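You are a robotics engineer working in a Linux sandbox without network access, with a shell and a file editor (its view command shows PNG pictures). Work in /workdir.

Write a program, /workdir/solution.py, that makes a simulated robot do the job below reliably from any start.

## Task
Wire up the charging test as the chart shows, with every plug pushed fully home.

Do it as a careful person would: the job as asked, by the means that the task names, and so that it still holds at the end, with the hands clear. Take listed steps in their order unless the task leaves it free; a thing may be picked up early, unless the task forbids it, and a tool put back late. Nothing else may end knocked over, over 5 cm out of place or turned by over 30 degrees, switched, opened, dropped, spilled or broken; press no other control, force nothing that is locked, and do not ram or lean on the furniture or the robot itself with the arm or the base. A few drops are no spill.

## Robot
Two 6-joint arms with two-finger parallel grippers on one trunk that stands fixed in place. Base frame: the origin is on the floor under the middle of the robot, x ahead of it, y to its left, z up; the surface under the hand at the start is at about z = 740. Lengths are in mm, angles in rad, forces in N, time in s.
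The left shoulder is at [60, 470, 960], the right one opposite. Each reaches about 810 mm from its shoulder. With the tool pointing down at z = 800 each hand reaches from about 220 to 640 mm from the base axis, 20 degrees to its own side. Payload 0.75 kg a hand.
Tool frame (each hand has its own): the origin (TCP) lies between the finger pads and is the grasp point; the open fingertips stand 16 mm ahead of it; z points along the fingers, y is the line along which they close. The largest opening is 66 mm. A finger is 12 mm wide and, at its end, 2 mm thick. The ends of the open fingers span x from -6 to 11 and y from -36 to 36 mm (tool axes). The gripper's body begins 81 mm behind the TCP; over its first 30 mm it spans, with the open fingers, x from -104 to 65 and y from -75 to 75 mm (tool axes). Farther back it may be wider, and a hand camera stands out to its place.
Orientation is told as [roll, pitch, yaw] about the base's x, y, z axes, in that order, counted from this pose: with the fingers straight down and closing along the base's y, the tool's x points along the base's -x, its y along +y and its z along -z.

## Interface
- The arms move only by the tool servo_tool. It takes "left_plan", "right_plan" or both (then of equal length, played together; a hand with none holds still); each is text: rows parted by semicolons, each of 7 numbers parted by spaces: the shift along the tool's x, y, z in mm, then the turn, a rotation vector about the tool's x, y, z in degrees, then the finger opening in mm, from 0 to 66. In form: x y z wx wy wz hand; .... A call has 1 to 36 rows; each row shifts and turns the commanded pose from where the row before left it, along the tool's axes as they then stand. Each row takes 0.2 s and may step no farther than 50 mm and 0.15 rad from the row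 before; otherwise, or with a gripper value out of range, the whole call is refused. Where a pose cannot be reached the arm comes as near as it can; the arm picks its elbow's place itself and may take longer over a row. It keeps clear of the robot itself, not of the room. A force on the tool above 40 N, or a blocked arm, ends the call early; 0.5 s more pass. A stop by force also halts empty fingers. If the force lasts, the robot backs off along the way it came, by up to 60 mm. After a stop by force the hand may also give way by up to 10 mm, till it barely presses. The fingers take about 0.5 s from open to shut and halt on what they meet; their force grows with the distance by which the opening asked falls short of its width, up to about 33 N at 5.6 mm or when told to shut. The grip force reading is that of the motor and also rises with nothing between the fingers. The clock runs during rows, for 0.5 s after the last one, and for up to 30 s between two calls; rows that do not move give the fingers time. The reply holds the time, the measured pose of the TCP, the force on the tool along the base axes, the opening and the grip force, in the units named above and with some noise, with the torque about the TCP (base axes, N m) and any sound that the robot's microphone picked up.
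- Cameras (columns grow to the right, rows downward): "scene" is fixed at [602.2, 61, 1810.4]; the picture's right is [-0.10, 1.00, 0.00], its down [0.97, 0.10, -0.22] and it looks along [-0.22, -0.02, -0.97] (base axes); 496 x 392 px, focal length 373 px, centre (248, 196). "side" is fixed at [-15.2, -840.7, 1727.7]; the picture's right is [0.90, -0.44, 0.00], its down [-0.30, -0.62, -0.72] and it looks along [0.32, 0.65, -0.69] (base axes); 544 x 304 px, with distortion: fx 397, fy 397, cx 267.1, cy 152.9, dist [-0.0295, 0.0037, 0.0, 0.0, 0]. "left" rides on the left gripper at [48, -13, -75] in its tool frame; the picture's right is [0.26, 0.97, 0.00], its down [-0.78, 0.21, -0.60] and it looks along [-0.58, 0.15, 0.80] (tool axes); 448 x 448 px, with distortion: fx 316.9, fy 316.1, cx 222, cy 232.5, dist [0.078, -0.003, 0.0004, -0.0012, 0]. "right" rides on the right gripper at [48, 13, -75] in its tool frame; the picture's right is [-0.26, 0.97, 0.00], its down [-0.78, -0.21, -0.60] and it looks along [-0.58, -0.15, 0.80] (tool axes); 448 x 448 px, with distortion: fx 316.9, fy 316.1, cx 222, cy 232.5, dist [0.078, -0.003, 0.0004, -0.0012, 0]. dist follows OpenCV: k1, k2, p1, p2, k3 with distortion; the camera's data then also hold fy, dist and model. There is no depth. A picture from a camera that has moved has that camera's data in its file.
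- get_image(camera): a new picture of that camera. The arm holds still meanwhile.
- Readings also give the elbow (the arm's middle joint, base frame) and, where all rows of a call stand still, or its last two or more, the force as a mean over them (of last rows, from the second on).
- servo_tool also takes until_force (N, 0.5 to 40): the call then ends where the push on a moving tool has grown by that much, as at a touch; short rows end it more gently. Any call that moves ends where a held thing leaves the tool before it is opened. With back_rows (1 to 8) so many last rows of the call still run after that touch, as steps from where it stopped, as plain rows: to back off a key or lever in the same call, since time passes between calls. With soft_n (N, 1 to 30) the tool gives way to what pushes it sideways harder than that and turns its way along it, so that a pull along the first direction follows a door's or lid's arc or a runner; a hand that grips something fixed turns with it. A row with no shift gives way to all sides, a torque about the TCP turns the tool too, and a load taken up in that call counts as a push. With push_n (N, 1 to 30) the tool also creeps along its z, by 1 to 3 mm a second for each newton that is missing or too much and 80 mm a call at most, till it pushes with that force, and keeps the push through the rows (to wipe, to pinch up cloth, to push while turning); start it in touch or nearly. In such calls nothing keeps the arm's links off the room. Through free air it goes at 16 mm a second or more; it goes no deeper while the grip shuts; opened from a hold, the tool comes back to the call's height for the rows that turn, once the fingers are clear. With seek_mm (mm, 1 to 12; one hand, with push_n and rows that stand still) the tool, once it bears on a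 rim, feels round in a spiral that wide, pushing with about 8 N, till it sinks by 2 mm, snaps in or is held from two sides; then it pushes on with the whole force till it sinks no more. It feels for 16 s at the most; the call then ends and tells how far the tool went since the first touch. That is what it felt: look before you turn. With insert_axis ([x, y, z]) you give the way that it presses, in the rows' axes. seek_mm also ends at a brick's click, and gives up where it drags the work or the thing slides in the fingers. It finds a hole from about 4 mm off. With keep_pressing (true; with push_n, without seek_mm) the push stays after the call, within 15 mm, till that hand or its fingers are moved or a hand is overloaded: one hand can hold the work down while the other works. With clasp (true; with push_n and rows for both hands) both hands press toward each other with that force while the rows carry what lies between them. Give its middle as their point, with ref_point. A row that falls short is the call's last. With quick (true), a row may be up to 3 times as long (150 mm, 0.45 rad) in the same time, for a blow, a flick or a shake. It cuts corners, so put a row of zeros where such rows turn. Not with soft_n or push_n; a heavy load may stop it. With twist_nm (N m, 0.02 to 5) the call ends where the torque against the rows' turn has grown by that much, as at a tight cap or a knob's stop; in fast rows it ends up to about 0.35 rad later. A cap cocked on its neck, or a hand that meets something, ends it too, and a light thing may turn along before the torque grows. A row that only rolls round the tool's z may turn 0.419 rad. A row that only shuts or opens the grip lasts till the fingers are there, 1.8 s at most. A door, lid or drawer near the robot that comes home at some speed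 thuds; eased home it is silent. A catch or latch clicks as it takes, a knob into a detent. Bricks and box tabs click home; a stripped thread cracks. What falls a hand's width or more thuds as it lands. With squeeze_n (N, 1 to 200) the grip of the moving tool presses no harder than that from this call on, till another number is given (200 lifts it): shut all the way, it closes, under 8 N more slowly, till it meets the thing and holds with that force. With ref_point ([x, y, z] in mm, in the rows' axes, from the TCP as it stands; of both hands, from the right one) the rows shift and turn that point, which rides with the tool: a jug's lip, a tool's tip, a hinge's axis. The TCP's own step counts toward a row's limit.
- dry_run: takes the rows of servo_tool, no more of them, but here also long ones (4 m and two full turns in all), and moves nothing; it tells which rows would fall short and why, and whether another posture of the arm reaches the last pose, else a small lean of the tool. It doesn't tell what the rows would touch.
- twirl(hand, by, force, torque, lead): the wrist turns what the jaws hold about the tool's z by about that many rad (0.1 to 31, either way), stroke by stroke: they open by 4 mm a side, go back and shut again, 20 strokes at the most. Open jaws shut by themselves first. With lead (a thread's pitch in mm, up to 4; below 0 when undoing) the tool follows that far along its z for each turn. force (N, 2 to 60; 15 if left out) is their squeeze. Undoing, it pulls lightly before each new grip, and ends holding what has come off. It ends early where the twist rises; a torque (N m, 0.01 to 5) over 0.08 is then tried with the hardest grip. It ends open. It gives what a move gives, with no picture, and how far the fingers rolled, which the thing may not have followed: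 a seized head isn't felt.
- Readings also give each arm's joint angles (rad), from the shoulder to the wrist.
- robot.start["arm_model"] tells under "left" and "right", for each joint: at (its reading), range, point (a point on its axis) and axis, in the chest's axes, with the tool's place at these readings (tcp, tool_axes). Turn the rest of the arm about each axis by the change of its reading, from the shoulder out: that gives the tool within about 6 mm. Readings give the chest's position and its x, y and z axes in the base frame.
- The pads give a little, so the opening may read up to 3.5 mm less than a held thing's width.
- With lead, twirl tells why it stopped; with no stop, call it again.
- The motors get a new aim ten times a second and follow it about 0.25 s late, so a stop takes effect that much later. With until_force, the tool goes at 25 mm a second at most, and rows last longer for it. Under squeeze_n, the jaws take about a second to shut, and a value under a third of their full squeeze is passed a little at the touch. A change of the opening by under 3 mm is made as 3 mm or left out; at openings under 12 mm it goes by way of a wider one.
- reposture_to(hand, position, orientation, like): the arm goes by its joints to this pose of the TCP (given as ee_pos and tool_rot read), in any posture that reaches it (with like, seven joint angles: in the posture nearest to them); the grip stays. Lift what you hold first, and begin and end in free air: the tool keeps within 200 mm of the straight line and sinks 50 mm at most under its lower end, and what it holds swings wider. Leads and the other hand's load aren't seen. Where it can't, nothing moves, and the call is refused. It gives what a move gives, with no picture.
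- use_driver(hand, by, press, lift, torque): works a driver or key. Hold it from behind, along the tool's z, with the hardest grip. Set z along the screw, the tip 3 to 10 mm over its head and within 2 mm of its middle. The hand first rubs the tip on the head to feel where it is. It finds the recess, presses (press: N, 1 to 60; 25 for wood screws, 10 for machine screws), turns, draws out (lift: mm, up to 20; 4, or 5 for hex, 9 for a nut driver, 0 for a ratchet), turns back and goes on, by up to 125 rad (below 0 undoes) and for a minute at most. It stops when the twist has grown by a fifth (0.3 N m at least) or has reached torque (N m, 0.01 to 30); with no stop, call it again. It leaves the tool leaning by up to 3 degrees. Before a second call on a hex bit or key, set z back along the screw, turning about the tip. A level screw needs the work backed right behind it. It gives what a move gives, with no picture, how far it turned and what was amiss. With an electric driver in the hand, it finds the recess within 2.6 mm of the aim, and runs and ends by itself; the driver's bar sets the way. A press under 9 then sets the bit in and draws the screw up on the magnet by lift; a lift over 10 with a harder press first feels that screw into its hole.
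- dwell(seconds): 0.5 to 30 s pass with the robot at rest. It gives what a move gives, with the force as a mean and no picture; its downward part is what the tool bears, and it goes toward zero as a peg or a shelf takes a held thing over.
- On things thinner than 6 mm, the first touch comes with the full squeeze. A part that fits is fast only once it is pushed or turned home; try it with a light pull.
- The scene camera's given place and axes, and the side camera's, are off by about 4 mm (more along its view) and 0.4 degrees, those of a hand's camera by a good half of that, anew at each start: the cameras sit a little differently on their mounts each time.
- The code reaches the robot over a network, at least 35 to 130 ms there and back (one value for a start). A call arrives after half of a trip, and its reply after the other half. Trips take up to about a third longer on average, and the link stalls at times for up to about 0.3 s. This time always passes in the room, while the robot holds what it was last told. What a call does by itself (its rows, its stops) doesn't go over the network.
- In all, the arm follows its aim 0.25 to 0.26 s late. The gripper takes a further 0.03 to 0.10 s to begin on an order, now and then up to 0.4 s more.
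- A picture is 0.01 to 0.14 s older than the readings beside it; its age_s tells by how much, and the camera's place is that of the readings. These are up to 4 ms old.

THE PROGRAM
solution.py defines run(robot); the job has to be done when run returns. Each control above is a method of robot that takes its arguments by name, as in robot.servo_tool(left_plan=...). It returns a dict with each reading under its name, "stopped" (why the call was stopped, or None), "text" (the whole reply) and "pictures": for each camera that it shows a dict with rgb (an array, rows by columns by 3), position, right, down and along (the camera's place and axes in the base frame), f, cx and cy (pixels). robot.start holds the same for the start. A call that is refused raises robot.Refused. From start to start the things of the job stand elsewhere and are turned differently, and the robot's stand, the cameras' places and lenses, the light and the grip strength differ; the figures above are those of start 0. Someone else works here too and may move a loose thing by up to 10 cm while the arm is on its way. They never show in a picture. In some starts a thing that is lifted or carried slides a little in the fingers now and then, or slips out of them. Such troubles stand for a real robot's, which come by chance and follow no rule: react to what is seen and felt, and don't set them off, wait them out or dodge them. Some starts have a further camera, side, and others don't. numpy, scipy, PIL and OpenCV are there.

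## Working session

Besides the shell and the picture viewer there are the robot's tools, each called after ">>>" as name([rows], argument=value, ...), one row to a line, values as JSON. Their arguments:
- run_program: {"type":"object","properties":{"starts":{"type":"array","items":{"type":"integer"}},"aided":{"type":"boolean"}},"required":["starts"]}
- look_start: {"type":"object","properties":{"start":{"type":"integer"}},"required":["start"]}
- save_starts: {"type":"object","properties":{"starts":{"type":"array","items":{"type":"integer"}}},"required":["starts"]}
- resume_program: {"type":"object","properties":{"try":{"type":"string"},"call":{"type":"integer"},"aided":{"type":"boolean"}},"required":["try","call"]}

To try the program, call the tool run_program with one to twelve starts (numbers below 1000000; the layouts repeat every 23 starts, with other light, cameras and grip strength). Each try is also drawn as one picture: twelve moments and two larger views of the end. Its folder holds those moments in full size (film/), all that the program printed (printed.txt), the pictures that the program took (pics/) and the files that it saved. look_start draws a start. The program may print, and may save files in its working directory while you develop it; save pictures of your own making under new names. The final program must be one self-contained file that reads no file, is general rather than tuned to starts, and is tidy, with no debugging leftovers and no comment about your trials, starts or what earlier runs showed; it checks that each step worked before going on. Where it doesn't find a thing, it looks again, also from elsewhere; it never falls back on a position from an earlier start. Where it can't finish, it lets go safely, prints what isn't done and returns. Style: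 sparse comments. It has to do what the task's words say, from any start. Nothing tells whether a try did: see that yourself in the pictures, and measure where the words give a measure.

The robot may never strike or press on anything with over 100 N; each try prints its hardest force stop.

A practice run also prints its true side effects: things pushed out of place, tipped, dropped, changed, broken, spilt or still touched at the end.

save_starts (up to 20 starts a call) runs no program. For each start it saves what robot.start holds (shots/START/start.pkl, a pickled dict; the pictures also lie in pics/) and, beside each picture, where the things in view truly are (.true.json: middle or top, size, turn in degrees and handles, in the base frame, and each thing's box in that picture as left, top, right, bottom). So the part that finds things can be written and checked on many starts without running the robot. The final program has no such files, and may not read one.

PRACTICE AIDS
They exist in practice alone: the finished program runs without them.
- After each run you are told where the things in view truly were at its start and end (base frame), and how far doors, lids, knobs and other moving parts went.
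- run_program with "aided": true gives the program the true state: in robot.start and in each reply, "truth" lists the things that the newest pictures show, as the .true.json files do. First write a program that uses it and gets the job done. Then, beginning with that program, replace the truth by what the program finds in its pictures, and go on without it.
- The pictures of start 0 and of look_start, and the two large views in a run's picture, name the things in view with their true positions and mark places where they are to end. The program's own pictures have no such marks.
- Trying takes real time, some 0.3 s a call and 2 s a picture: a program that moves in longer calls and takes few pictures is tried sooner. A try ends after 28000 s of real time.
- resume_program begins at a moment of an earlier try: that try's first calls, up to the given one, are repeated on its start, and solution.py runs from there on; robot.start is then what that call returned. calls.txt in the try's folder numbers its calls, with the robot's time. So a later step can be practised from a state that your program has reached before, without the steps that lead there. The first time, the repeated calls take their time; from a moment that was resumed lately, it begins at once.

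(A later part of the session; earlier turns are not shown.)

View /workdir/v/m.jpg

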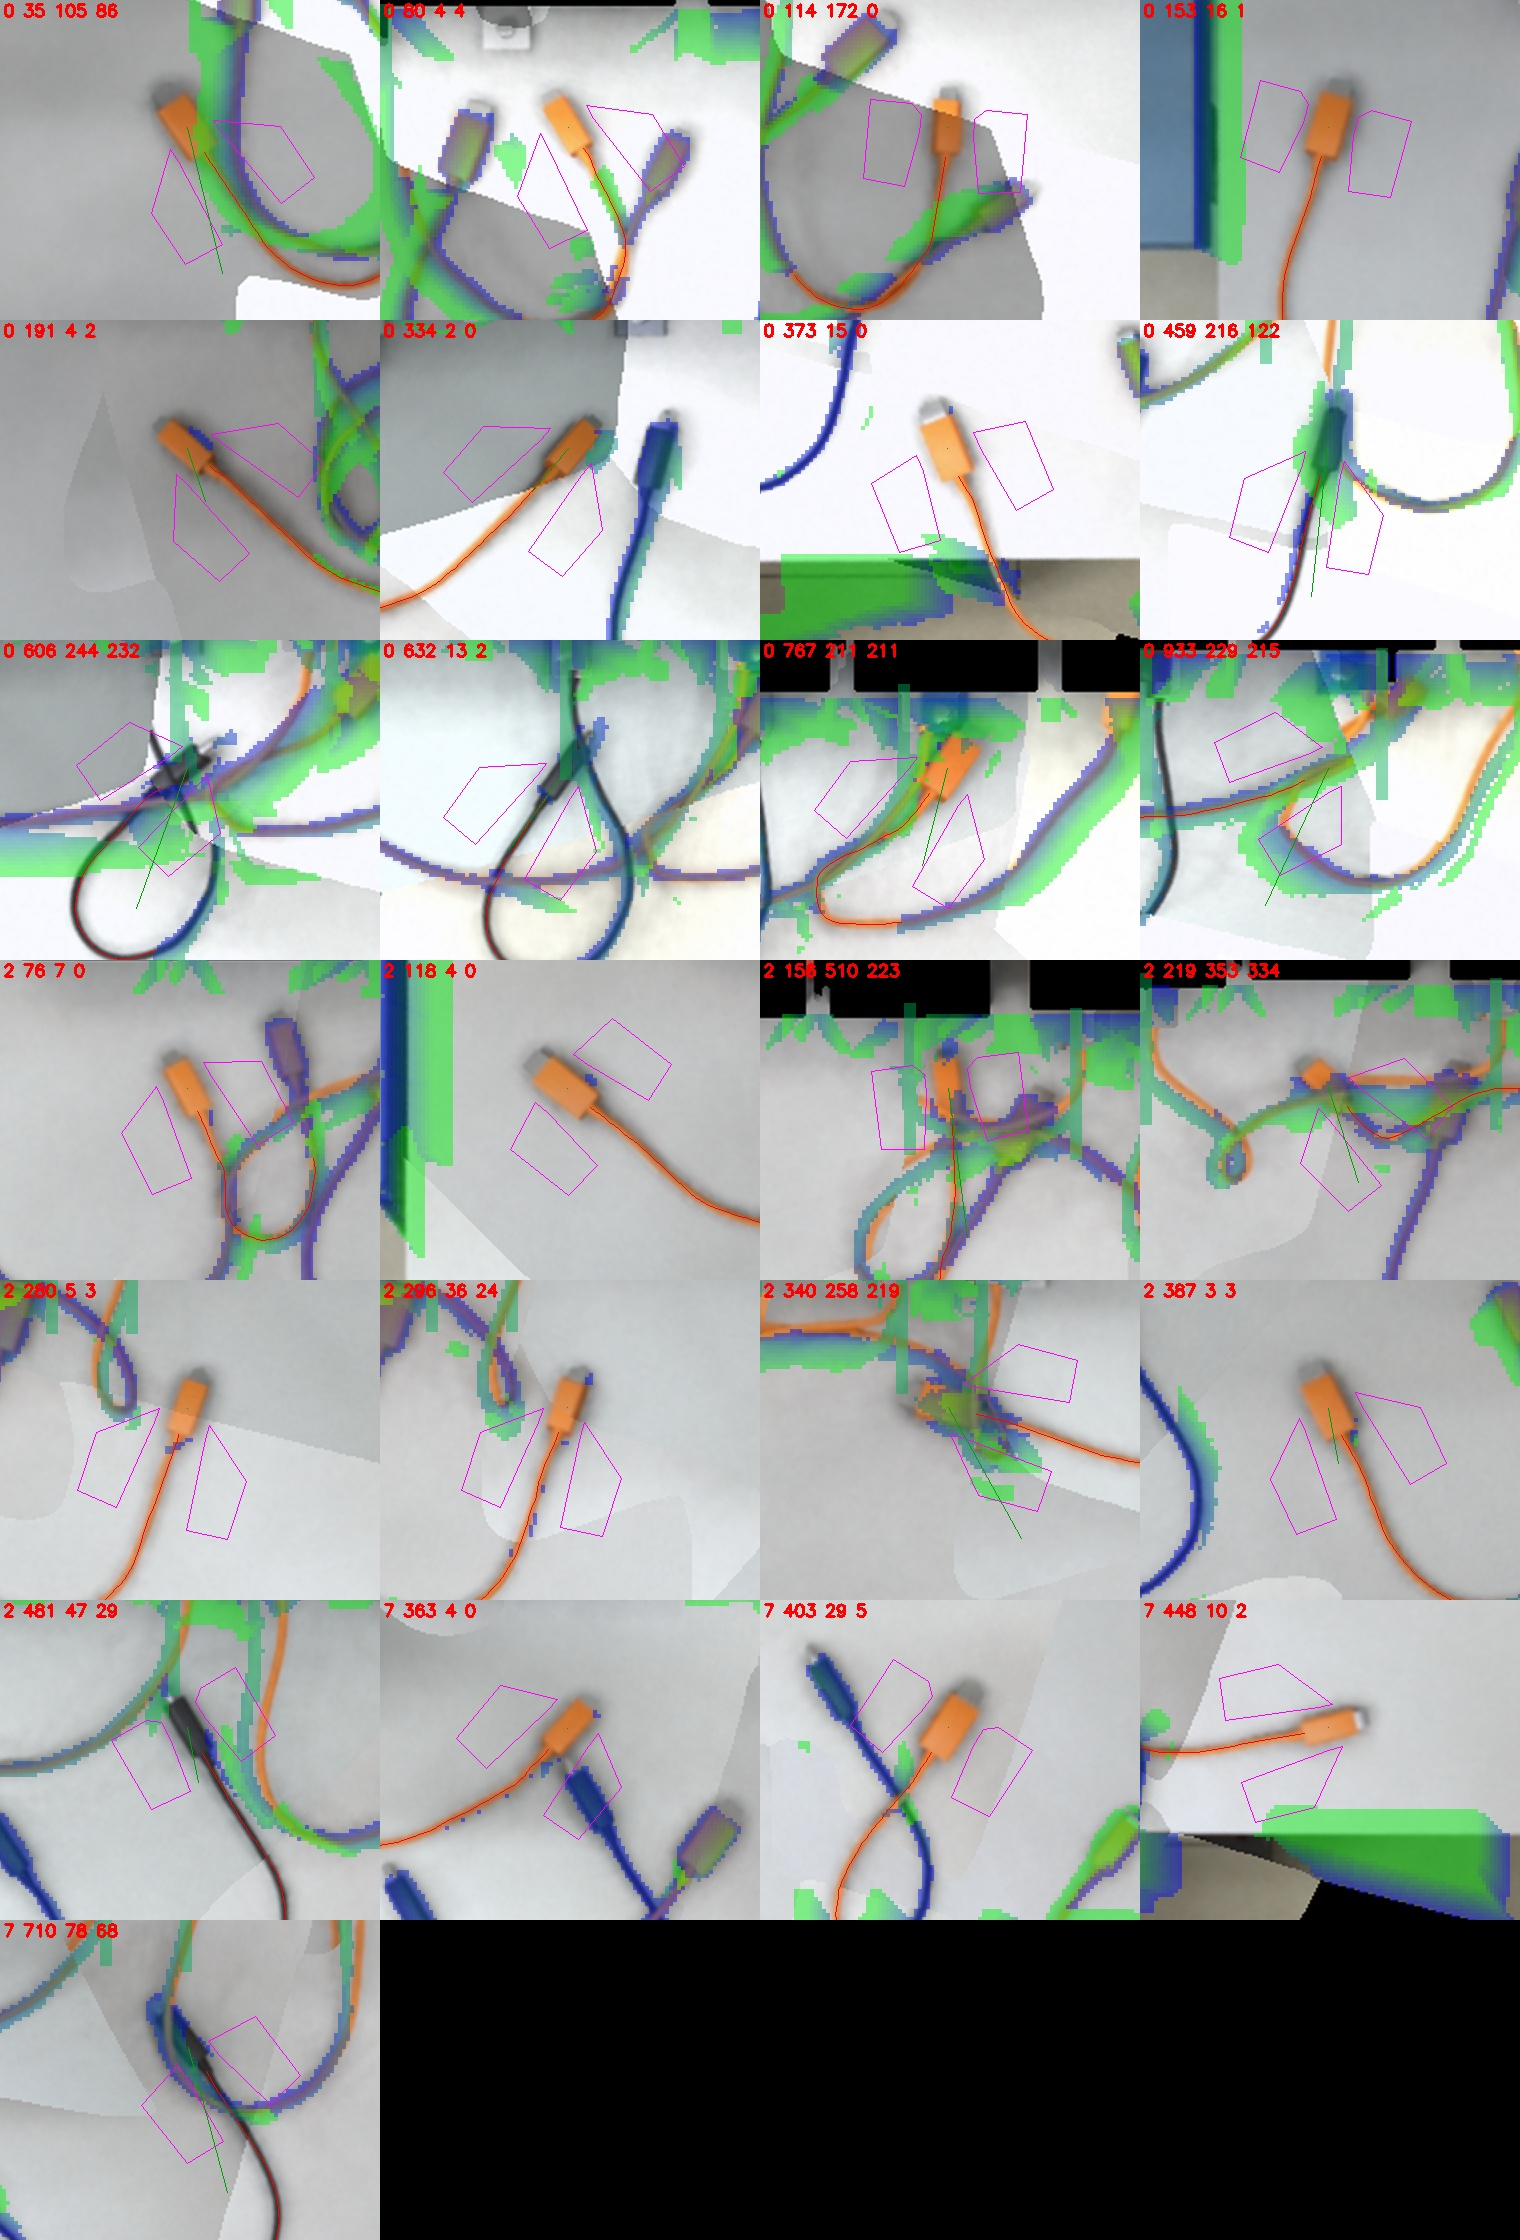

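```bash
cd /workdir; wc -l src/*.py; cat src/a_base.py src/b_view.py src/c_arm.py
```

```text
  222 src/a_base.py
  212 src/b_view.py
  421 src/c_arm.py
  320 src/d_find.py
   41 src/dbg.py
  216 src/e_hand.py
  338 src/f_job.py
 1770 total
"""Wires up the charging test with two soft arms, guided by the hand cameras.

Lengths are in mm. Poses are (position, rotation matrix) in the bench frame: the origin lies on the
bench top under the front faces of the devices, x points into the sockets, y to the left, z up.
"""
import functools
import itertools
import math

import cv2
import numpy as np
from scipy.spatial.transform import Rotation

HANDS = ("left", "right")
EX, EY, EZ = np.eye(3)
TOOL_DOWN = np.diag([-1.0, 1.0, -1.0])


class Trouble(Exception):
    """A step did not work and may be tried again."""


# ---------------------------------------------------------------- geometry

def rod(v):
    return cv2.Rodrigues(np.array(v, float))[0]


def unrod(R):
    return Rotation.from_matrix(R).as_rotvec()


def norm(v):
    return np.linalg.norm(v, axis=-1)


def unit(v):
    return v / np.maximum(norm(v), 1e-9)[..., None]


def wrap(a):
    return (a + math.pi) % (2 * math.pi) - math.pi


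def turn(yaw):
    return rod(EZ * yaw)


def heading(R):
    return math.atan2(R[1, 0], R[0, 0])


def nearest_rotation(M):
    u, _, v = np.linalg.svd(np.array(M, float))
    return u @ v


def chain(a, b):
    return a[0] + a[1] @ b[0], a[1] @ b[1]


def inverse(a):
    return -a[1].T @ a[0], a[1].T


def shifted(a, d):
    return a[0] + d, a[1]


def at_height(a, z):
    return np.r_[a[0][:2], z], a[1]


def backed(a, distance):
    return a[0] - a[1][:, 2] * distance, a[1]


def placed(points, a):
    return points @ a[1].T + a[0]


def nudged(a, d):
    return a[0] + d[:3], rod(d[3:]) @ a[1]


def gap(a, b):
    """The shift and turn that take pose b to pose a."""
    return np.r_[a[0] - b[0], unrod(a[1] @ b[1].T)]


def lean(tilt, yaw=0.0):
    """Tool orientation with the fingers leaning forward by tilt degrees."""
    return turn(yaw) @ rod(-EY * math.radians(tilt)) @ TOOL_DOWN


def spread(mm, deg):
    return np.r_[np.broadcast_to(mm, 3), np.radians(np.broadcast_to(deg, 3))]


def pairs(*v):
    return np.array(v, float).reshape(-1, 2)


def oval(a, b, ra, rb, n=12, first=0, last=360):
    t = np.radians(np.linspace(first, last, n, endpoint=abs(last - first) < 360))
    return np.c_[a + ra * np.cos(t), b + rb * np.sin(t)]


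def oblong(a, b, ra, rb):
    return pairs(a - ra, b - rb, a + ra, b - rb, a + ra, b + rb, a - ra, b + rb)


# ---------------------------------------------------------------- the equipment

SOCKET_Z = 36.0
PHONES = {"red": 255.0, "green": 163.0, "yellow": -318.0}
# name: plug that fits, y, number of the phone (0 for the screwed-down boxes)
SOCKETS = {
    "HUB 1": ("wide", 80.0, 0), "HUB 2": ("wide", 40.0, 0), "HUB 3": ("wide", 0.05, 0),
    "HUB IN": ("round", -39.9, 0), "SUPPLY OUT": ("round", -119.85, 0),
    "METER IN": ("narrow", -197.8, 0), "METER OUT": ("wide", -237.85, 0),
    "RED phone": ("narrow", 255.0, 1), "GREEN phone": ("narrow", 163.0, 2), "YELLOW phone": ("narrow", -318.0, 3),
}
CHART = [("HUB 1", "GREEN phone"), ("HUB 2", "RED phone"), ("HUB 3", "METER IN"),
         ("METER OUT", "YELLOW phone"), ("SUPPLY OUT", "HUB IN")]
# kind: half sizes of the body, radii of its long and end edges, length of the metal nose
PLUGS = {"wide": (np.array([15.0, 8.5, 4.5]), (2.3, 0.6), 9.0),
         "narrow": (np.array([13.5, 6.5, 4.0]), (2.0, 0.5), 7.0),
         "round": (np.array([15.0, 5.5, 5.5]), (3.6, 1.2), 10.0)}
# depth, y, half width, height
BOXES = [(84, 20, 82, 50), (120, -120, 37, 60), (84, -218, 42, 50)] + [(155, y, 38, 41) for y in PHONES.values()]
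SOLIDS = np.array([[[1.0, y - w, -1], [d, y + w, h - 0.8]] for d, y, w, h in BOXES])
# silhouette of a finger in the tool frame; y counts from its gripping face
FINGER = np.array([[14.77, 15.97, -16.5], [8.24, 2.06, 15.67], [8.24, -0.03, 15.67],
                   [-1.44, -0.15, 15.42], [-13.55, 3.25, -17.96]])
PINCH = np.array([3.4, 0.0, 15.55])

DARK = -np.ones(3) / 3
HUE = {"red": np.array([1, -0.5, -0.5]), "green": np.array([-0.6, 1, -0.4]),
       "yellow": np.array([0.6, 0.4, -1]), "blue": np.array([-0.8, -0.2, 1])}
# advance and outlines of the printed characters, 141 units high
GLYPHS = {
    "1": (114, [pairs(13, 0, 108, 0, 108, 21, 76, 21, 76, 141, 49, 141, 14, 118, 14, 96, 48, 117, 48, 21, 13, 21)]),
    "2": (114, [pairs(7, 0, 106, 0, 106, 23, 40, 23, 49, 35, 90, 71, 103, 96, 100, 123, 82, 140, 56, 143, 27, 136,
                      8, 103, 37, 101, 43, 116, 57, 121, 71, 116, 75, 102, 69, 87, 23, 43, 7, 20)]),
    "3": (114, [pairs(5, 38, 20, 8, 56, -2, 93, 8, 107, 39, 98, 61, 73, 72, 95, 84, 103, 106, 90, 133, 56, 143,
                      22, 133, 7, 104, 35, 102, 41, 116, 55, 121, 70, 116, 74, 102, 68, 88, 41, 83, 41, 60,
                      71, 55, 78, 41, 72, 25, 56, 20, 41, 26, 33, 41)]),
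    "I": (57, [pairs(14, 0, 43, 0, 43, 141, 14, 141)]),
    "N": (148, [pairs(14, 0, 40, 0, 39, 107, 100, 0, 134, 0, 134, 141, 108, 141, 109, 33, 47, 141, 14, 141)]),
    "O": (159, [oval(80, 70.5, 72.5, 74, 14), oval(80, 70.5, 42, 50.5)[::-1]]),
    "U": (148, [np.r_[oval(74, 54, 62, 57, 7, 180, 360), pairs(135, 141, 106, 141),
                      oval(74, 54, 32, 33, 5, 360, 180), pairs(42, 141, 12, 141)]]),
    "T": (125, [pairs(48, 0, 77, 0, 77, 118, 123, 118, 123, 141, 2, 141, 2, 118, 48, 118)]),
}


def word(text, middle, base, height, width):
    at, out = -sum(GLYPHS[c][0] for c in text) / 2, []
    for c in text:
        out += [(g + [at, 0]) * [width / 141, height / 141] + [middle, base] for g in GLYPHS[c][1]]
        at += GLYPHS[c][0]
    return out


class Landmarks:
    """Points along the printed and coloured edges of the devices, with the colour step across each."""

    def __init__(self):
        self.rows = []
        light = np.array([0.7, 0.3, 0])
        mouths = {"wide": (6.75, 2.94), "narrow": (4.59, 1.6)}
        for kind, y, part in SOCKETS.values():
            z = SOCKET_Z - (0.2 if part else 0)
            mouth = oval(-y, z, 3.37, 3.37) if kind == "round" else oblong(-y, z, *mouths[kind])
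            self.front([mouth], DARK, part, x=0.25 if part else 0, weight=2)
        for name in ("1", "2", "3", "IN"):
            y = SOCKETS["HUB " + name][1]
            self.front(word(name, -y - 0.21, 12.4, 11.62, 11.8), DARK)
            self.top(word(name, -y - 0.3, 6.64, 15.41, 15.61), 50, DARK)
        self.front(word("OUT", 119.7, 12.7, 11.04, 10.92), DARK)
        self.top(word("OUT", 119.83, 8.91, 11.08, 10.83), 60.05, DARK)
        self.top([oblong(119.83, 58.65, 25.28, 15.63)], 60.05, -DARK)
        self.top([oblong(217.81, 41.74, 28.39, 11.34)], 50.05, -DARK)
        self.front(word("IN", 197.78, 12.3, 11.79, 11.79) + word("OUT", 237.73, 12.67, 11.07, 10.9), light)
        self.top(word("IN", 197.77, 6.13, 16.27, 15.78) + word("OUT", 237.85, 8.58, 11.66, 10.87), 50.05, light)
        self.front([pairs(179, 0, 204, 0), pairs(232, 0, 257, 0)], HUE["blue"], weight=0.5)
        for part, (colour, y) in enumerate(PHONES.items(), 1):
            self.front([pairs(-y - 36, 0, -y + 36, 0)], DARK, x=2.92, weight=0.5)
            self.front([pairs(-y - 26, 29.62, -y + 26, 29.62)], HUE[colour], part, x=0.25, weight=0.5)
            self.top([oblong(-y, 73.71, 30.72, 64.85)], 42.88, -HUE[colour], part, weight=0.5)
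            self.top([oblong(-y, 44.32, 22.23, 13.5)], 43.1, -DARK, part)
        rows = np.array(self.rows)
        self.point, self.tangent, self.facing, self.step = np.split(rows[:, :12], 4, axis=1)
        self.part, self.weight = rows[:, 12].astype(int), rows[:, 13]

    def front(self, shapes, step, part=0, x=0.0, weight=1.0):
        for g in shapes:
            self.add(np.c_[np.full(len(g), x), -g[:, 0], g[:, 1]], [*-EX, *step, part, weight])

    def top(self, shapes, z, step, part=0, weight=1.0):
        for g in shapes:
            self.add(np.c_[g[:, 1], -g[:, 0], np.full(len(g), z)], [*EZ, *step, part, weight])

    def add(self, corners, tail):
        for a, b in zip(corners, corners[1:] if len(corners) == 2 else np.roll(corners, -1, 0)):
            length = norm(b - a)
            count = int(min(max(2, round(length / 1.6) - 1), length ** 0.62 + 1))
            for u in np.linspace(1 / length, 1 - 1 / length, count) if length > 2.6 else [0.5]:
                self.rows.append([*(a + u * (b - a)), *((b - a) / length), *tail])

    def placed(self, phones):
        """Points and tangents with each phone shifted and turned in its cradle."""
        point, tangent = self.point.copy(), self.tangent.copy()
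        for part, (y, (dx, dy, yaw)) in enumerate(zip(PHONES.values(), phones), 1):
            i, R = self.part == part, turn(yaw)
            point[i] = (point[i] - EY * y) @ R.T + [dx, y + dy, 0]
            tangent[i] = tangent[i] @ R.T
        return point, tangent


MARKS = Landmarks()


# ---------------------------------------------------------------- pictures

class View:
    """One picture with the pose of its camera (axes: right, down, along)."""

    def __init__(self, picture):
        self.rgb = np.ascontiguousarray(picture["rgb"])
        self.soft = cv2.GaussianBlur(self.rgb.astype(np.float32), (0, 0), 0.7)
        self.focal = np.array([picture["f"], picture.get("fy", picture["f"])])
        self.centre = np.array([picture["cx"], picture["cy"]]) - 0.5
        self.dist = np.array(picture.get("dist", np.zeros(5)), float)
        axes = np.array([picture["right"], picture["down"], picture["along"]]).T
        self.pose = self.given = np.array(picture["position"], float), nearest_rotation(axes)
        self.size = np.array(self.rgb.shape[1::-1])
        self.free = np.ones(self.rgb.shape[:2], np.uint8)

    def pixels(self, local):
        depth = np.maximum(local[..., 2], 1e-3)
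        x, y = local[..., 0] / depth, local[..., 1] / depth
        k1, k2, p1, p2 = self.dist[:4]
        r = np.minimum(x * x + y * y, 2.5)
        k = 1 + k1 * r + k2 * r * r
        bent = [x * k + 2 * p1 * x * y + p2 * (r + 2 * x * x), y * k + p1 * (r + 2 * y * y) + 2 * p2 * x * y]
        return np.clip(np.stack(bent, -1) * self.focal + self.centre, -1e4, 1e4)

    def project(self, points):
        return self.pixels((points - self.pose[0]) @ self.pose[1])

    def slopes(self, points):
        """Pixels per mm that each point moves: points by picture axes by space axes."""
        here = self.project(points)
        return np.stack([(self.project(points + 0.05 * a) - here) / 0.05 for a in np.eye(3)], -1)

    def shows(self, uv):
        ok = (uv > 3).all(-1) & (uv < self.size - 4).all(-1)
        i = np.where(ok[..., None], uv, 0).round().astype(int)
        return ok & (self.free[i[..., 1], i[..., 0]] > 0)

    def sample(self, uv, image):
        uv = uv.astype(np.float32)
        return cv2.remap(image, uv[..., 0], uv[..., 1], cv2.INTER_LINEAR, borderMode=cv2.BORDER_REPLICATE)

    def edges(self, points, tangents):
        uv = self.project(points)
        return uv, unit(self.project(points + 0.2 * tangents) - uv)[:, ::-1] * [1, -1]

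    def cover(self, points, margin):
        """Marks the part of the picture behind a convex solid as unusable."""
        hull = cv2.convexHull(self.project(points).round().astype(np.int32))
        cv2.fillConvexPoly(self.free, hull, 0)
        cv2.polylines(self.free, [hull], True, 0, 2 * margin + 1)

    def seek(self, uv, normals, steps, reach, image=None):
        """Offset along each normal to the best matching edge, and a weight from that edge's contrast."""
        along = np.arange(-reach - 1, reach + 1.01, 0.5)
        grid = uv[:, None] + normals[:, None] * along[None, :, None]
        side = (normals[:, ::-1] * [1, -1])[:, None]
        values = sum(self.sample(grid + side * a, self.soft if image is None else image) for a in (-0.8, 0, 0.8)) / 3
        rise = np.einsum("nkc,nc->nk", values[:, 2:] - values[:, :-2], steps)
        rise /= 25 + values.max((1, 2))[:, None]
        along, mid = along[2:-2], rise[:, 1:-1]
        peak = (mid >= rise[:, 2:]) & (mid > rise[:, :-2])
        score = np.where(peak, np.minimum(mid, 0.12 + 0.2 * mid) * np.exp(-0.5 * (along / (0.7 * reach + 0.5)) ** 2), -1)
        i, row = score.argmax(1), np.arange(len(uv))
        a, b, c = rise[row, i], rise[row, i + 1], rise[row, i + 2]
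        offset = along[i] + 0.25 * np.clip((a - c) / np.minimum(a - 2 * b + c, -1e-6), -1, 1)
        return offset, np.where(score.max(1) > 0, np.clip((b - 0.02) / 0.06, 0, 1), 0)

    def gradients(self, image=None):
        image = cv2.GaussianBlur(self.soft if image is None else image, (0, 0), 1.0)
        level = 8 * (cv2.dilate(image.max(2), np.ones((7, 7))) + 25)[..., None]
        gx, gy = cv2.Sobel(image, -1, 1, 0) / level, cv2.Sobel(image, -1, 0, 1) / level
        gain = self.free / (0.03 + np.sqrt((gx * gx + gy * gy).max(2)))
        return cv2.GaussianBlur(np.concatenate([gx, gy], 2) * gain[..., None], (0, 0), 0.8)

    def slide(self, uv, normals, steps, reach, rolls=(0,), zooms=(1,), image=None):
        """The edge points after the shift, roll and zoom that match the picture best."""
        pad, middle, stride = reach + 60, uv.mean(0), 2 if reach > 12 else 1
        field = np.pad(self.gradients(image), ((pad, pad), (pad, pad), (0, 0)))
        some = np.linspace(0, len(uv) - 1, min(len(uv), 300)).astype(int)
        weights = np.c_[normals[:, :1] * steps, normals[:, 1:] * steps][some].astype(np.float32)
        best = (-np.inf, uv)
        for roll, zoom in itertools.product(rolls, zooms):
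            moved = (uv - middle) @ turn(roll)[:2, :2].T * zoom + middle
            cells = np.clip(moved[some].round().astype(int), -50, self.size + 50) + pad
            total = sum(field[y - reach:y + reach + 1:stride, x - reach:x + reach + 1:stride] @ w
                        for (x, y), w in zip(cells, weights))
            at = np.unravel_index(total.argmax(), total.shape)
            if total[at] > best[0]:
                best = total[at], moved + np.array(at[::-1]) * stride - reach
        return best[1]


def hidden(points, eye, solids=SOLIDS):
    ray = eye - points
    ray = np.where(np.abs(ray) < 1e-6, 1e-6, ray)[:, None]
    a, b = (solids[None, :, 0] - points[:, None]) / ray, (solids[None, :, 1] - points[:, None]) / ray
    enter, leave = np.minimum(a, b).max(2), np.maximum(a, b).min(2)
    return ((enter < leave) & (enter > 0) & (enter < 1)).any(1)


def within(points, solids, margin):
    points = points[:, None]
    return ((points > solids[:, 0] - margin) & (points < solids[:, 1] + margin)).all(2).any(1)


def robust(weights, errors, reach):
    return weights / (1 + (errors / (0.25 * reach)) ** 2) ** 1.5


def fit_pose(view, outline, pose, doubt, reaches, image=None, noise=0.7):
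    """Moves a rigid thing till its outline lies on the picture's edges.

    outline(pose) gives points, tangents and colour steps; doubt is the covariance of the given pose.
    Returns the pose, its covariance and the share of the outline that was found.
< truncated lines 349-547 >
...through the poses."""
        return min(map(self.links.room, self.line(poses, 25.0, q)))

    def move(self, *poses, step=35.0, rest=0, push=0.0, ramp=0):
        """Follows the poses. Over ramp more rows the tool builds up a push in N along x, or first drops it."""
        start, path = self.q, self.line(poses, step)
        load = self.links.levers(path[-1]) @ self.cell.belief.bench()[1][:, 0] * push / self.STIFFNESS / 1000
        last, lead, way, aims = start, self.aim - self.load - start, np.zeros(6), []
        loads = list(np.linspace(self.load, load, ramp + 1)[1:])
        rows = [(q, self.load) for q in path] + [(path[-1], a) for a in loads] if push else \
            [(start, a) for a in loads] + [(q, load) for q in path]
        for q, extra in rows:
            moving = np.abs(q - last) > 0.0003
            way = np.where(moving, np.sign(q - last), way)
            lead = np.where(way > 0, self.lead[1], np.where(way < 0, self.lead[0], np.clip(lead, *self.lead)))
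            last = np.where(moving, q, last)
            aims.append(q + lead + extra)
        free, self.load = not (push or self.load.any()), rows[-1][1]
        reply = self.send(aims, rest)
        if free and not reply["stopped"]:
            self.learn(way, self.q - start)
        return reply

    def learn(self, way, travel):
        """Notes how far each joint's aim has to lead it in either direction."""
        for j in np.flatnonzero(way):
            edge = int(way[j] > 0)
            change = np.clip(self.aim[j] - self.q[j] - self.lead[edge, j], -0.02, 0.02)
            far = abs(travel[j]) > 0.03
            self.lead[edge, j] += (0.7 if far else 0.4) * change
            self.lead[1 - edge, j] += (0.5 if far else 0.15) * change
        middle, play = self.lead.mean(0), np.diff(self.lead, axis=0)[0] / 2
        play = np.clip(play, 0.3 * self.PLAY, 2 * self.PLAY)
        self.lead = np.array([middle - play, middle + play])

    def send(self, aims, rest=0):
        """Plays joint aims as rows of tool steps."""
        here, rows = self.links.forward(self.aim), []
        for aim in aims:
            goal = self.links.forward(aim)
            d = gap(goal, here)
            count = max(1, math.ceil(max(norm(d[:3]) / 48, norm(d[3:]) / 0.14)))
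            for i in range(count):
                R = nudged(here, d * i / count)[1]
                rows.append([*(R.T @ d[:3] / count), *np.degrees(R.T @ d[3:] / count), self.opening])
            here, self.aim = goal, aim
        rows += [[0] * 6 + [self.opening]] * rest
        for i in range(0, len(rows), 36):
            plan = "; ".join(" ".join(f"{v:.3f}" for v in row) for row in rows[i:i + 36])
            reply = self.cell.call("servo_tool", **{self.name + "_plan": plan})
            if reply["stopped"]:
                self.aim, self.load = self.q, np.zeros(6)
                break
        return reply

    def swing(self, q, splits=2):
        """Goes to a posture joint by joint through free air, in shorter hops if need be."""
        position, R = self.links.forward(q)
        try:
            self.cell.call("reposture_to", hand=self.name, position=position.tolist(), like=np.insert(q, 2, 0).tolist(),
                           orientation=Rotation.from_matrix(R @ TOOL_DOWN).as_euler("xyz").tolist())
            self.aim = q
        except self.cell.robot.Refused:
            log("REFUSED", splits, self.q, q)  #D
            if not splits:
                raise Trouble("the arm finds no way to change its posture")
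            halfway = (self.q + q) / 2
            halfway[4] = math.copysign(max(abs(halfway[4]), 0.3), halfway[4])
            self.swing(halfway, splits - 1)
            self.swing(q, splits - 1)

    def travel(self, pose, q=None):
        """Goes over everything on the bench to a pose, arriving in posture q."""
        way = [raised(self.pose()), raised(pose)]
        q = max(self.postures(way[1]), key=self.links.room) if q is None else q
        if self.ease(way) > 0.08 and norm(self.line(way)[-1] - q) < 0.2:
            return self.move(*way, pose, step=45, rest=1)
        if self.pose()[0][2] < CRUISE - 10:
            self.move(way[0])
        self.swing(q)
        return self.move(pose, rest=1)

    def park(self):
        pose = chain(inverse(self.cell.belief.bench()), (np.array([290, 400 * self.side, BENCH_Z + 220]), lean(0)))
        if norm(pose[0] - self.pose()[0]) > 40:
            self.opening = OPEN
            self.travel(pose, self.postures(pose)[0])

    def grip(self, opening):
        self.opening = opening
        return self.send([], 2)

    def settle(self, pose, point=PINCH, within=0.5, tries=5, axes=(1, 1, 1)):
        """Corrects the pose till the given point of the tool is close to its place."""
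        for left in range(tries, -1, -1):
            here = self.pose()
            miss = norm((pose[0] + pose[1] @ point - here[0] - here[1] @ point) * axes)
            if (miss < within and norm(gap(pose, here)[3:]) < 0.025) or not left:
                return miss
            self.move(pose)


class Belief:
    """Kalman filter for the bench, the phones, and each arm's joint offsets, camera mount and flex."""
    ROW, PHONE = slice(0, 4), slice(4, 13)
    OFFSET = {"left": slice(13, 19), "right": slice(31, 37)}
    MOUNT = {"left": slice(19, 25), "right": slice(37, 43)}
    FLEX = {"left": slice(25, 31), "right": slice(43, 49)}
    FLEXING = spread(0.45, 0.2)

    def __init__(self, row):
        arm = np.r_[np.radians([1.2, 0.8, 0.8, 3, 2, 3]), spread(0.3, 0.25), self.FLEXING]
        self.x = np.r_[row, np.zeros(45)]
        self.doubt = np.diag(np.r_[10, 10, 3, 0.02, np.tile([3, 1, 0.01], 3), arm, arm] ** 2)

    def bench(self, x=None):
        x = self.x if x is None else x
        return x[:3], turn(x[3])

    def phones(self):
        return self.x[self.PHONE].reshape(3, 3)

    def solids(self):
        solids = SOLIDS.copy()
        solids[3:, :, 0] += self.phones()[:, :1]
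        return solids

    def socket(self, name):
        _, y, part = SOCKETS[name]
        dx, dy, yaw = self.phones()[part - 1] if part else np.zeros(3)
        return np.array([dx, y + dy, SOCKET_Z - (0.2 if part else 0)]), turn(yaw)

    def tool(self, arm, q, x=None):
        x = self.x if x is None else x
        pose = nudged(arm.links.forward(q + x[self.OFFSET[arm.name]]), x[self.FLEX[arm.name]])
        return chain(inverse(self.bench(x)), pose)

    def postures(self, arm, pose):
        true = arm.links.postures(nudged(chain(self.bench(), pose), -self.x[self.FLEX[arm.name]]))
        return [q - self.x[self.OFFSET[arm.name]] for q in true]

    def mount(self, arm, x=None):
        return nudged(arm.mount, (self.x if x is None else x)[self.MOUNT[arm.name]])

    def camera(self, arm, x=None):
        return chain(self.tool(arm, arm.q, x), self.mount(arm, x))

    def travelled(self, arm, angle):
        """What a picture told about the arm's flex fades as the arm moves on."""
        i, keep = self.FLEX[arm.name], math.exp(-angle / 0.15)
        self.x[i] *= keep
        self.doubt[i] *= keep
        self.doubt[:, i] *= keep
        self.doubt[i, i] += np.diag(self.FLEXING ** 2) * (1 - keep ** 2)

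    def loosen(self, part, sigma):
        i = 1 + 3 * part + np.arange(3)
        self.doubt[i, i] += np.square(sigma)

    def motion(self, view, arm):
        """How the camera's pose follows the state."""
        view.pose = self.camera(arm)
        J = np.zeros((6, len(self.x)))
        for i in np.r_[self.ROW, self.OFFSET[arm.name], self.MOUNT[arm.name], self.FLEX[arm.name]]:
            J[:, i] = gap(self.camera(arm, self.x + np.eye(len(self.x))[i] * 1e-4), view.pose) / 1e-4
        return J

    def slopes(self, view, motion, points, parts):
        """How the pixels of landmarks follow the state: points by picture axes by state."""
        pull = view.slopes(points)
        J = np.concatenate([-pull, np.cross(pull, (points - view.pose[0])[:, None])], 2) @ motion
        for part, y in enumerate(PHONES.values(), 1):
            i, j = parts == part, 1 + 3 * part
            swing = np.cross(EZ, points[i] - EY * y - [*self.phones()[part - 1, :2], 0])
            J[i, :, j:j + 2] = pull[i, :, :2]
            J[i, :, j + 2] = np.einsum("nkj,nj->nk", pull[i], swing)
        return J

    def visible(self, view):
        points, tangents = MARKS.placed(self.phones())
        uv, normals = view.edges(points, tangents)
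        ray = view.pose[0] - points
        ok = view.shows(uv) & ((unit(ray) * MARKS.facing).sum(1) > 0.12) & (-ray @ view.pose[1][:, 2] > 20)
        size = view.focal[0] / norm(ray)
        ok &= (size > 0.75) | (MARKS.part > 0) | (MARKS.weight < 1) | (MARKS.step.sum(1) > 0)
        i = np.flatnonzero(ok)
        i = i[~hidden(points[i], view.pose[0], self.solids())]
        return i, points[i], uv[i], normals[i]

    def follow_phones(self, view):
        """Looks for each phone along its cradle; tells whether one has slid."""
        field, i, slid = view.gradients(), self.visible(view)[0], False
        points, tangents = MARKS.placed(self.phones())
        for part in (1, 2, 3):
            own = i[MARKS.part[i] == part]
            shifts, scores = np.arange(-45, 3, 0.5) - self.phones()[part - 1, 0], []
            if len(own) < 40:
                continue
            for shift in np.r_[0, shifts]:
                uv, normals = view.edges(points[own] + EX * shift, tangents[own])
                seen = [view.sample(uv[None], field[..., k:k + 3])[0] * normals[:, k // 3, None] for k in (0, 3)]
                scores.append((sum(seen) * MARKS.step[own]).sum(1) @ (np.abs(tangents[own, 1]) * view.shows(uv)))
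            shift = shifts[np.argmax(scores[1:])]
            if abs(shift) > 1.5 and max(scores) > 1.3 * max(scores[0], 2):
                self.x[1 + 3 * part] += shift
                self.loosen(part, [1.5, 0.5, 0.005])
                log("PHONE", part, len(own), shift, scores[0], max(scores))  #D
                slid = True
        return slid

    def absorb(self, view, arm):
        """Fits the landmarks to a picture; returns the share of them that was found."""
        first, prior = self.x.copy(), np.linalg.inv(self.doubt)
        motion = self.motion(view, arm)

        def update(J, error, weight):
            H = J.T @ (J * weight[:, None]) + prior
            return H, np.linalg.solve(H, J.T @ (weight * error) - prior @ (self.x - first))

        i, points, uv, normals = self.visible(view)
        if len(i) < 20:
            return 0.0
        J = self.slopes(view, motion, points, MARKS.part[i])
        blur = np.sqrt(np.median(np.einsum("nkj,nkj->nk", J @ self.doubt, J).max(1)))
        if blur > 3:
            wide = blur > 8
            goal = view.slide(uv, normals, MARKS.step[i], int(min(3 * blur + 8, 70)),
                              np.radians([-7.5, -5, -2.5, 0, 2.5, 5, 7.5] if wide else [0]),
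                              (0.92, 0.96, 1, 1.04, 1.08) if wide else (1,))
            self.x = self.x + update(J.reshape(2 * len(i), -1), (goal - uv).ravel(), np.full(2 * len(i), 1 / len(i)))[1]
        share = 0.0
        for reach in (7, 5, 4, 3, 2, 2, 1.5) if blur > 3 else (4, 3, 2, 1.5):
            motion = self.motion(view, arm)
            i, points, uv, normals = self.visible(view)
            if len(i) < 20:
                share = 0.0
                break
            offset, weight = view.seek(uv, normals, MARKS.step[i], reach)
            J = np.einsum("nk,nkj->nj", normals, self.slopes(view, motion, points, MARKS.part[i]))
            error, trust = offset, MARKS.weight[i] * weight * min(3, 250 / len(i))
            for _ in range(3):
                H, d = update(J, offset, robust(trust, error, reach))
                error = offset - J @ d
            self.x = self.x + d
            share = float(((np.abs(error) < 0.8) & (weight > 0.2)).mean())
        if share < 0.7: log("absorb", arm.name, "n", len(i), "blur %.1f share %.2f" % (blur, share))  #D
        if share > 0.45:
            self.doubt = np.linalg.inv(H)
        else:
            self.x = first
        view.pose = self.camera(arm)
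        view.marks = i  #D
        return share


class Cell:
    """The robot with what is known about its surroundings."""

    def __init__(self, robot):
        self.robot, self.belief = robot, Belief([0, 0, BENCH_Z, 0])
        self.arms = {name: Arm(self, name, robot.start) for name in HANDS}
        self.active, self.seated, self.snaps, self.pops = None, set(), 0, 0

    def call(self, tool, **arguments):
        reply = getattr(self.robot, tool)(**arguments)
        if "left_ee_pos" in reply:
            for arm in self.arms.values():
                self.belief.travelled(arm, arm.read(reply))
        heard = " ".join(line for line in reply["text"].splitlines() if line.startswith("heard"))
        self.snaps += "snap" in heard
        self.pops += "pop" in heard
        record(self, tool, arguments, reply)  #D
        return reply

    def picture(self, camera):
        return View(self.call("get_image", camera=camera)["pictures"][camera])

    def frame(self, arm, view):
        """Gives a hand's picture its pose and hides the fingers."""
        view.pose = self.belief.mount(arm)
        for solid in finger_solids(arm.width):
            view.cover(solid, 4)
        view.pose = self.belief.camera(arm)
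        return view

    def absorb(self, view, arm):
        """Refines the calibration with a hand's picture, if it shows the devices."""
        share = self.belief.absorb(view, arm)
        if share > 0.45 and self.belief.follow_phones(view):
            share = self.belief.absorb(view, arm)
        return share

    def look(self, arm):
        view = self.frame(arm, self.picture(arm.name))
        self.absorb(view, arm)
        return view

    def take_turn(self, arm):
        self.active = arm
        for other in self.arms.values():
            if other is not arm:
                other.park()

    def plug_in(self, socket):
        kind = SOCKETS[socket][0]
        return Plug(kind, chain(self.belief.socket(socket), (-EX * PLUGS[kind][0][0], np.eye(3))), socket=socket)

    def solids(self, without=None):
        """Boxes around the devices and the plugs that sit in them."""
        return np.array([*self.belief.solids(), *(self.plug_in(s).solid() for s in self.seated if s != without)])

    def clear(self, arm, pose, opening, without=None):
        """Whether the open hand keeps off the bench, the devices and the robot's deck."""
        fingers = placed(FINGER_HULL + np.sign(FINGER_HULL) * EY * opening / 2, pose)
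        base, body = chain(self.belief.bench(), pose), placed(BODY, pose)
        wrist = backed(base, arm.links.links[4, 2])[0] - arm.links.shoulder
        return body[:, 2].min() > 5 and placed(BODY, base)[:, 0].min() > DECK_X and norm(wrist[:2]) > 150 and \
            not within(np.r_[body, fingers], self.solids(without), 2.0).any()
```

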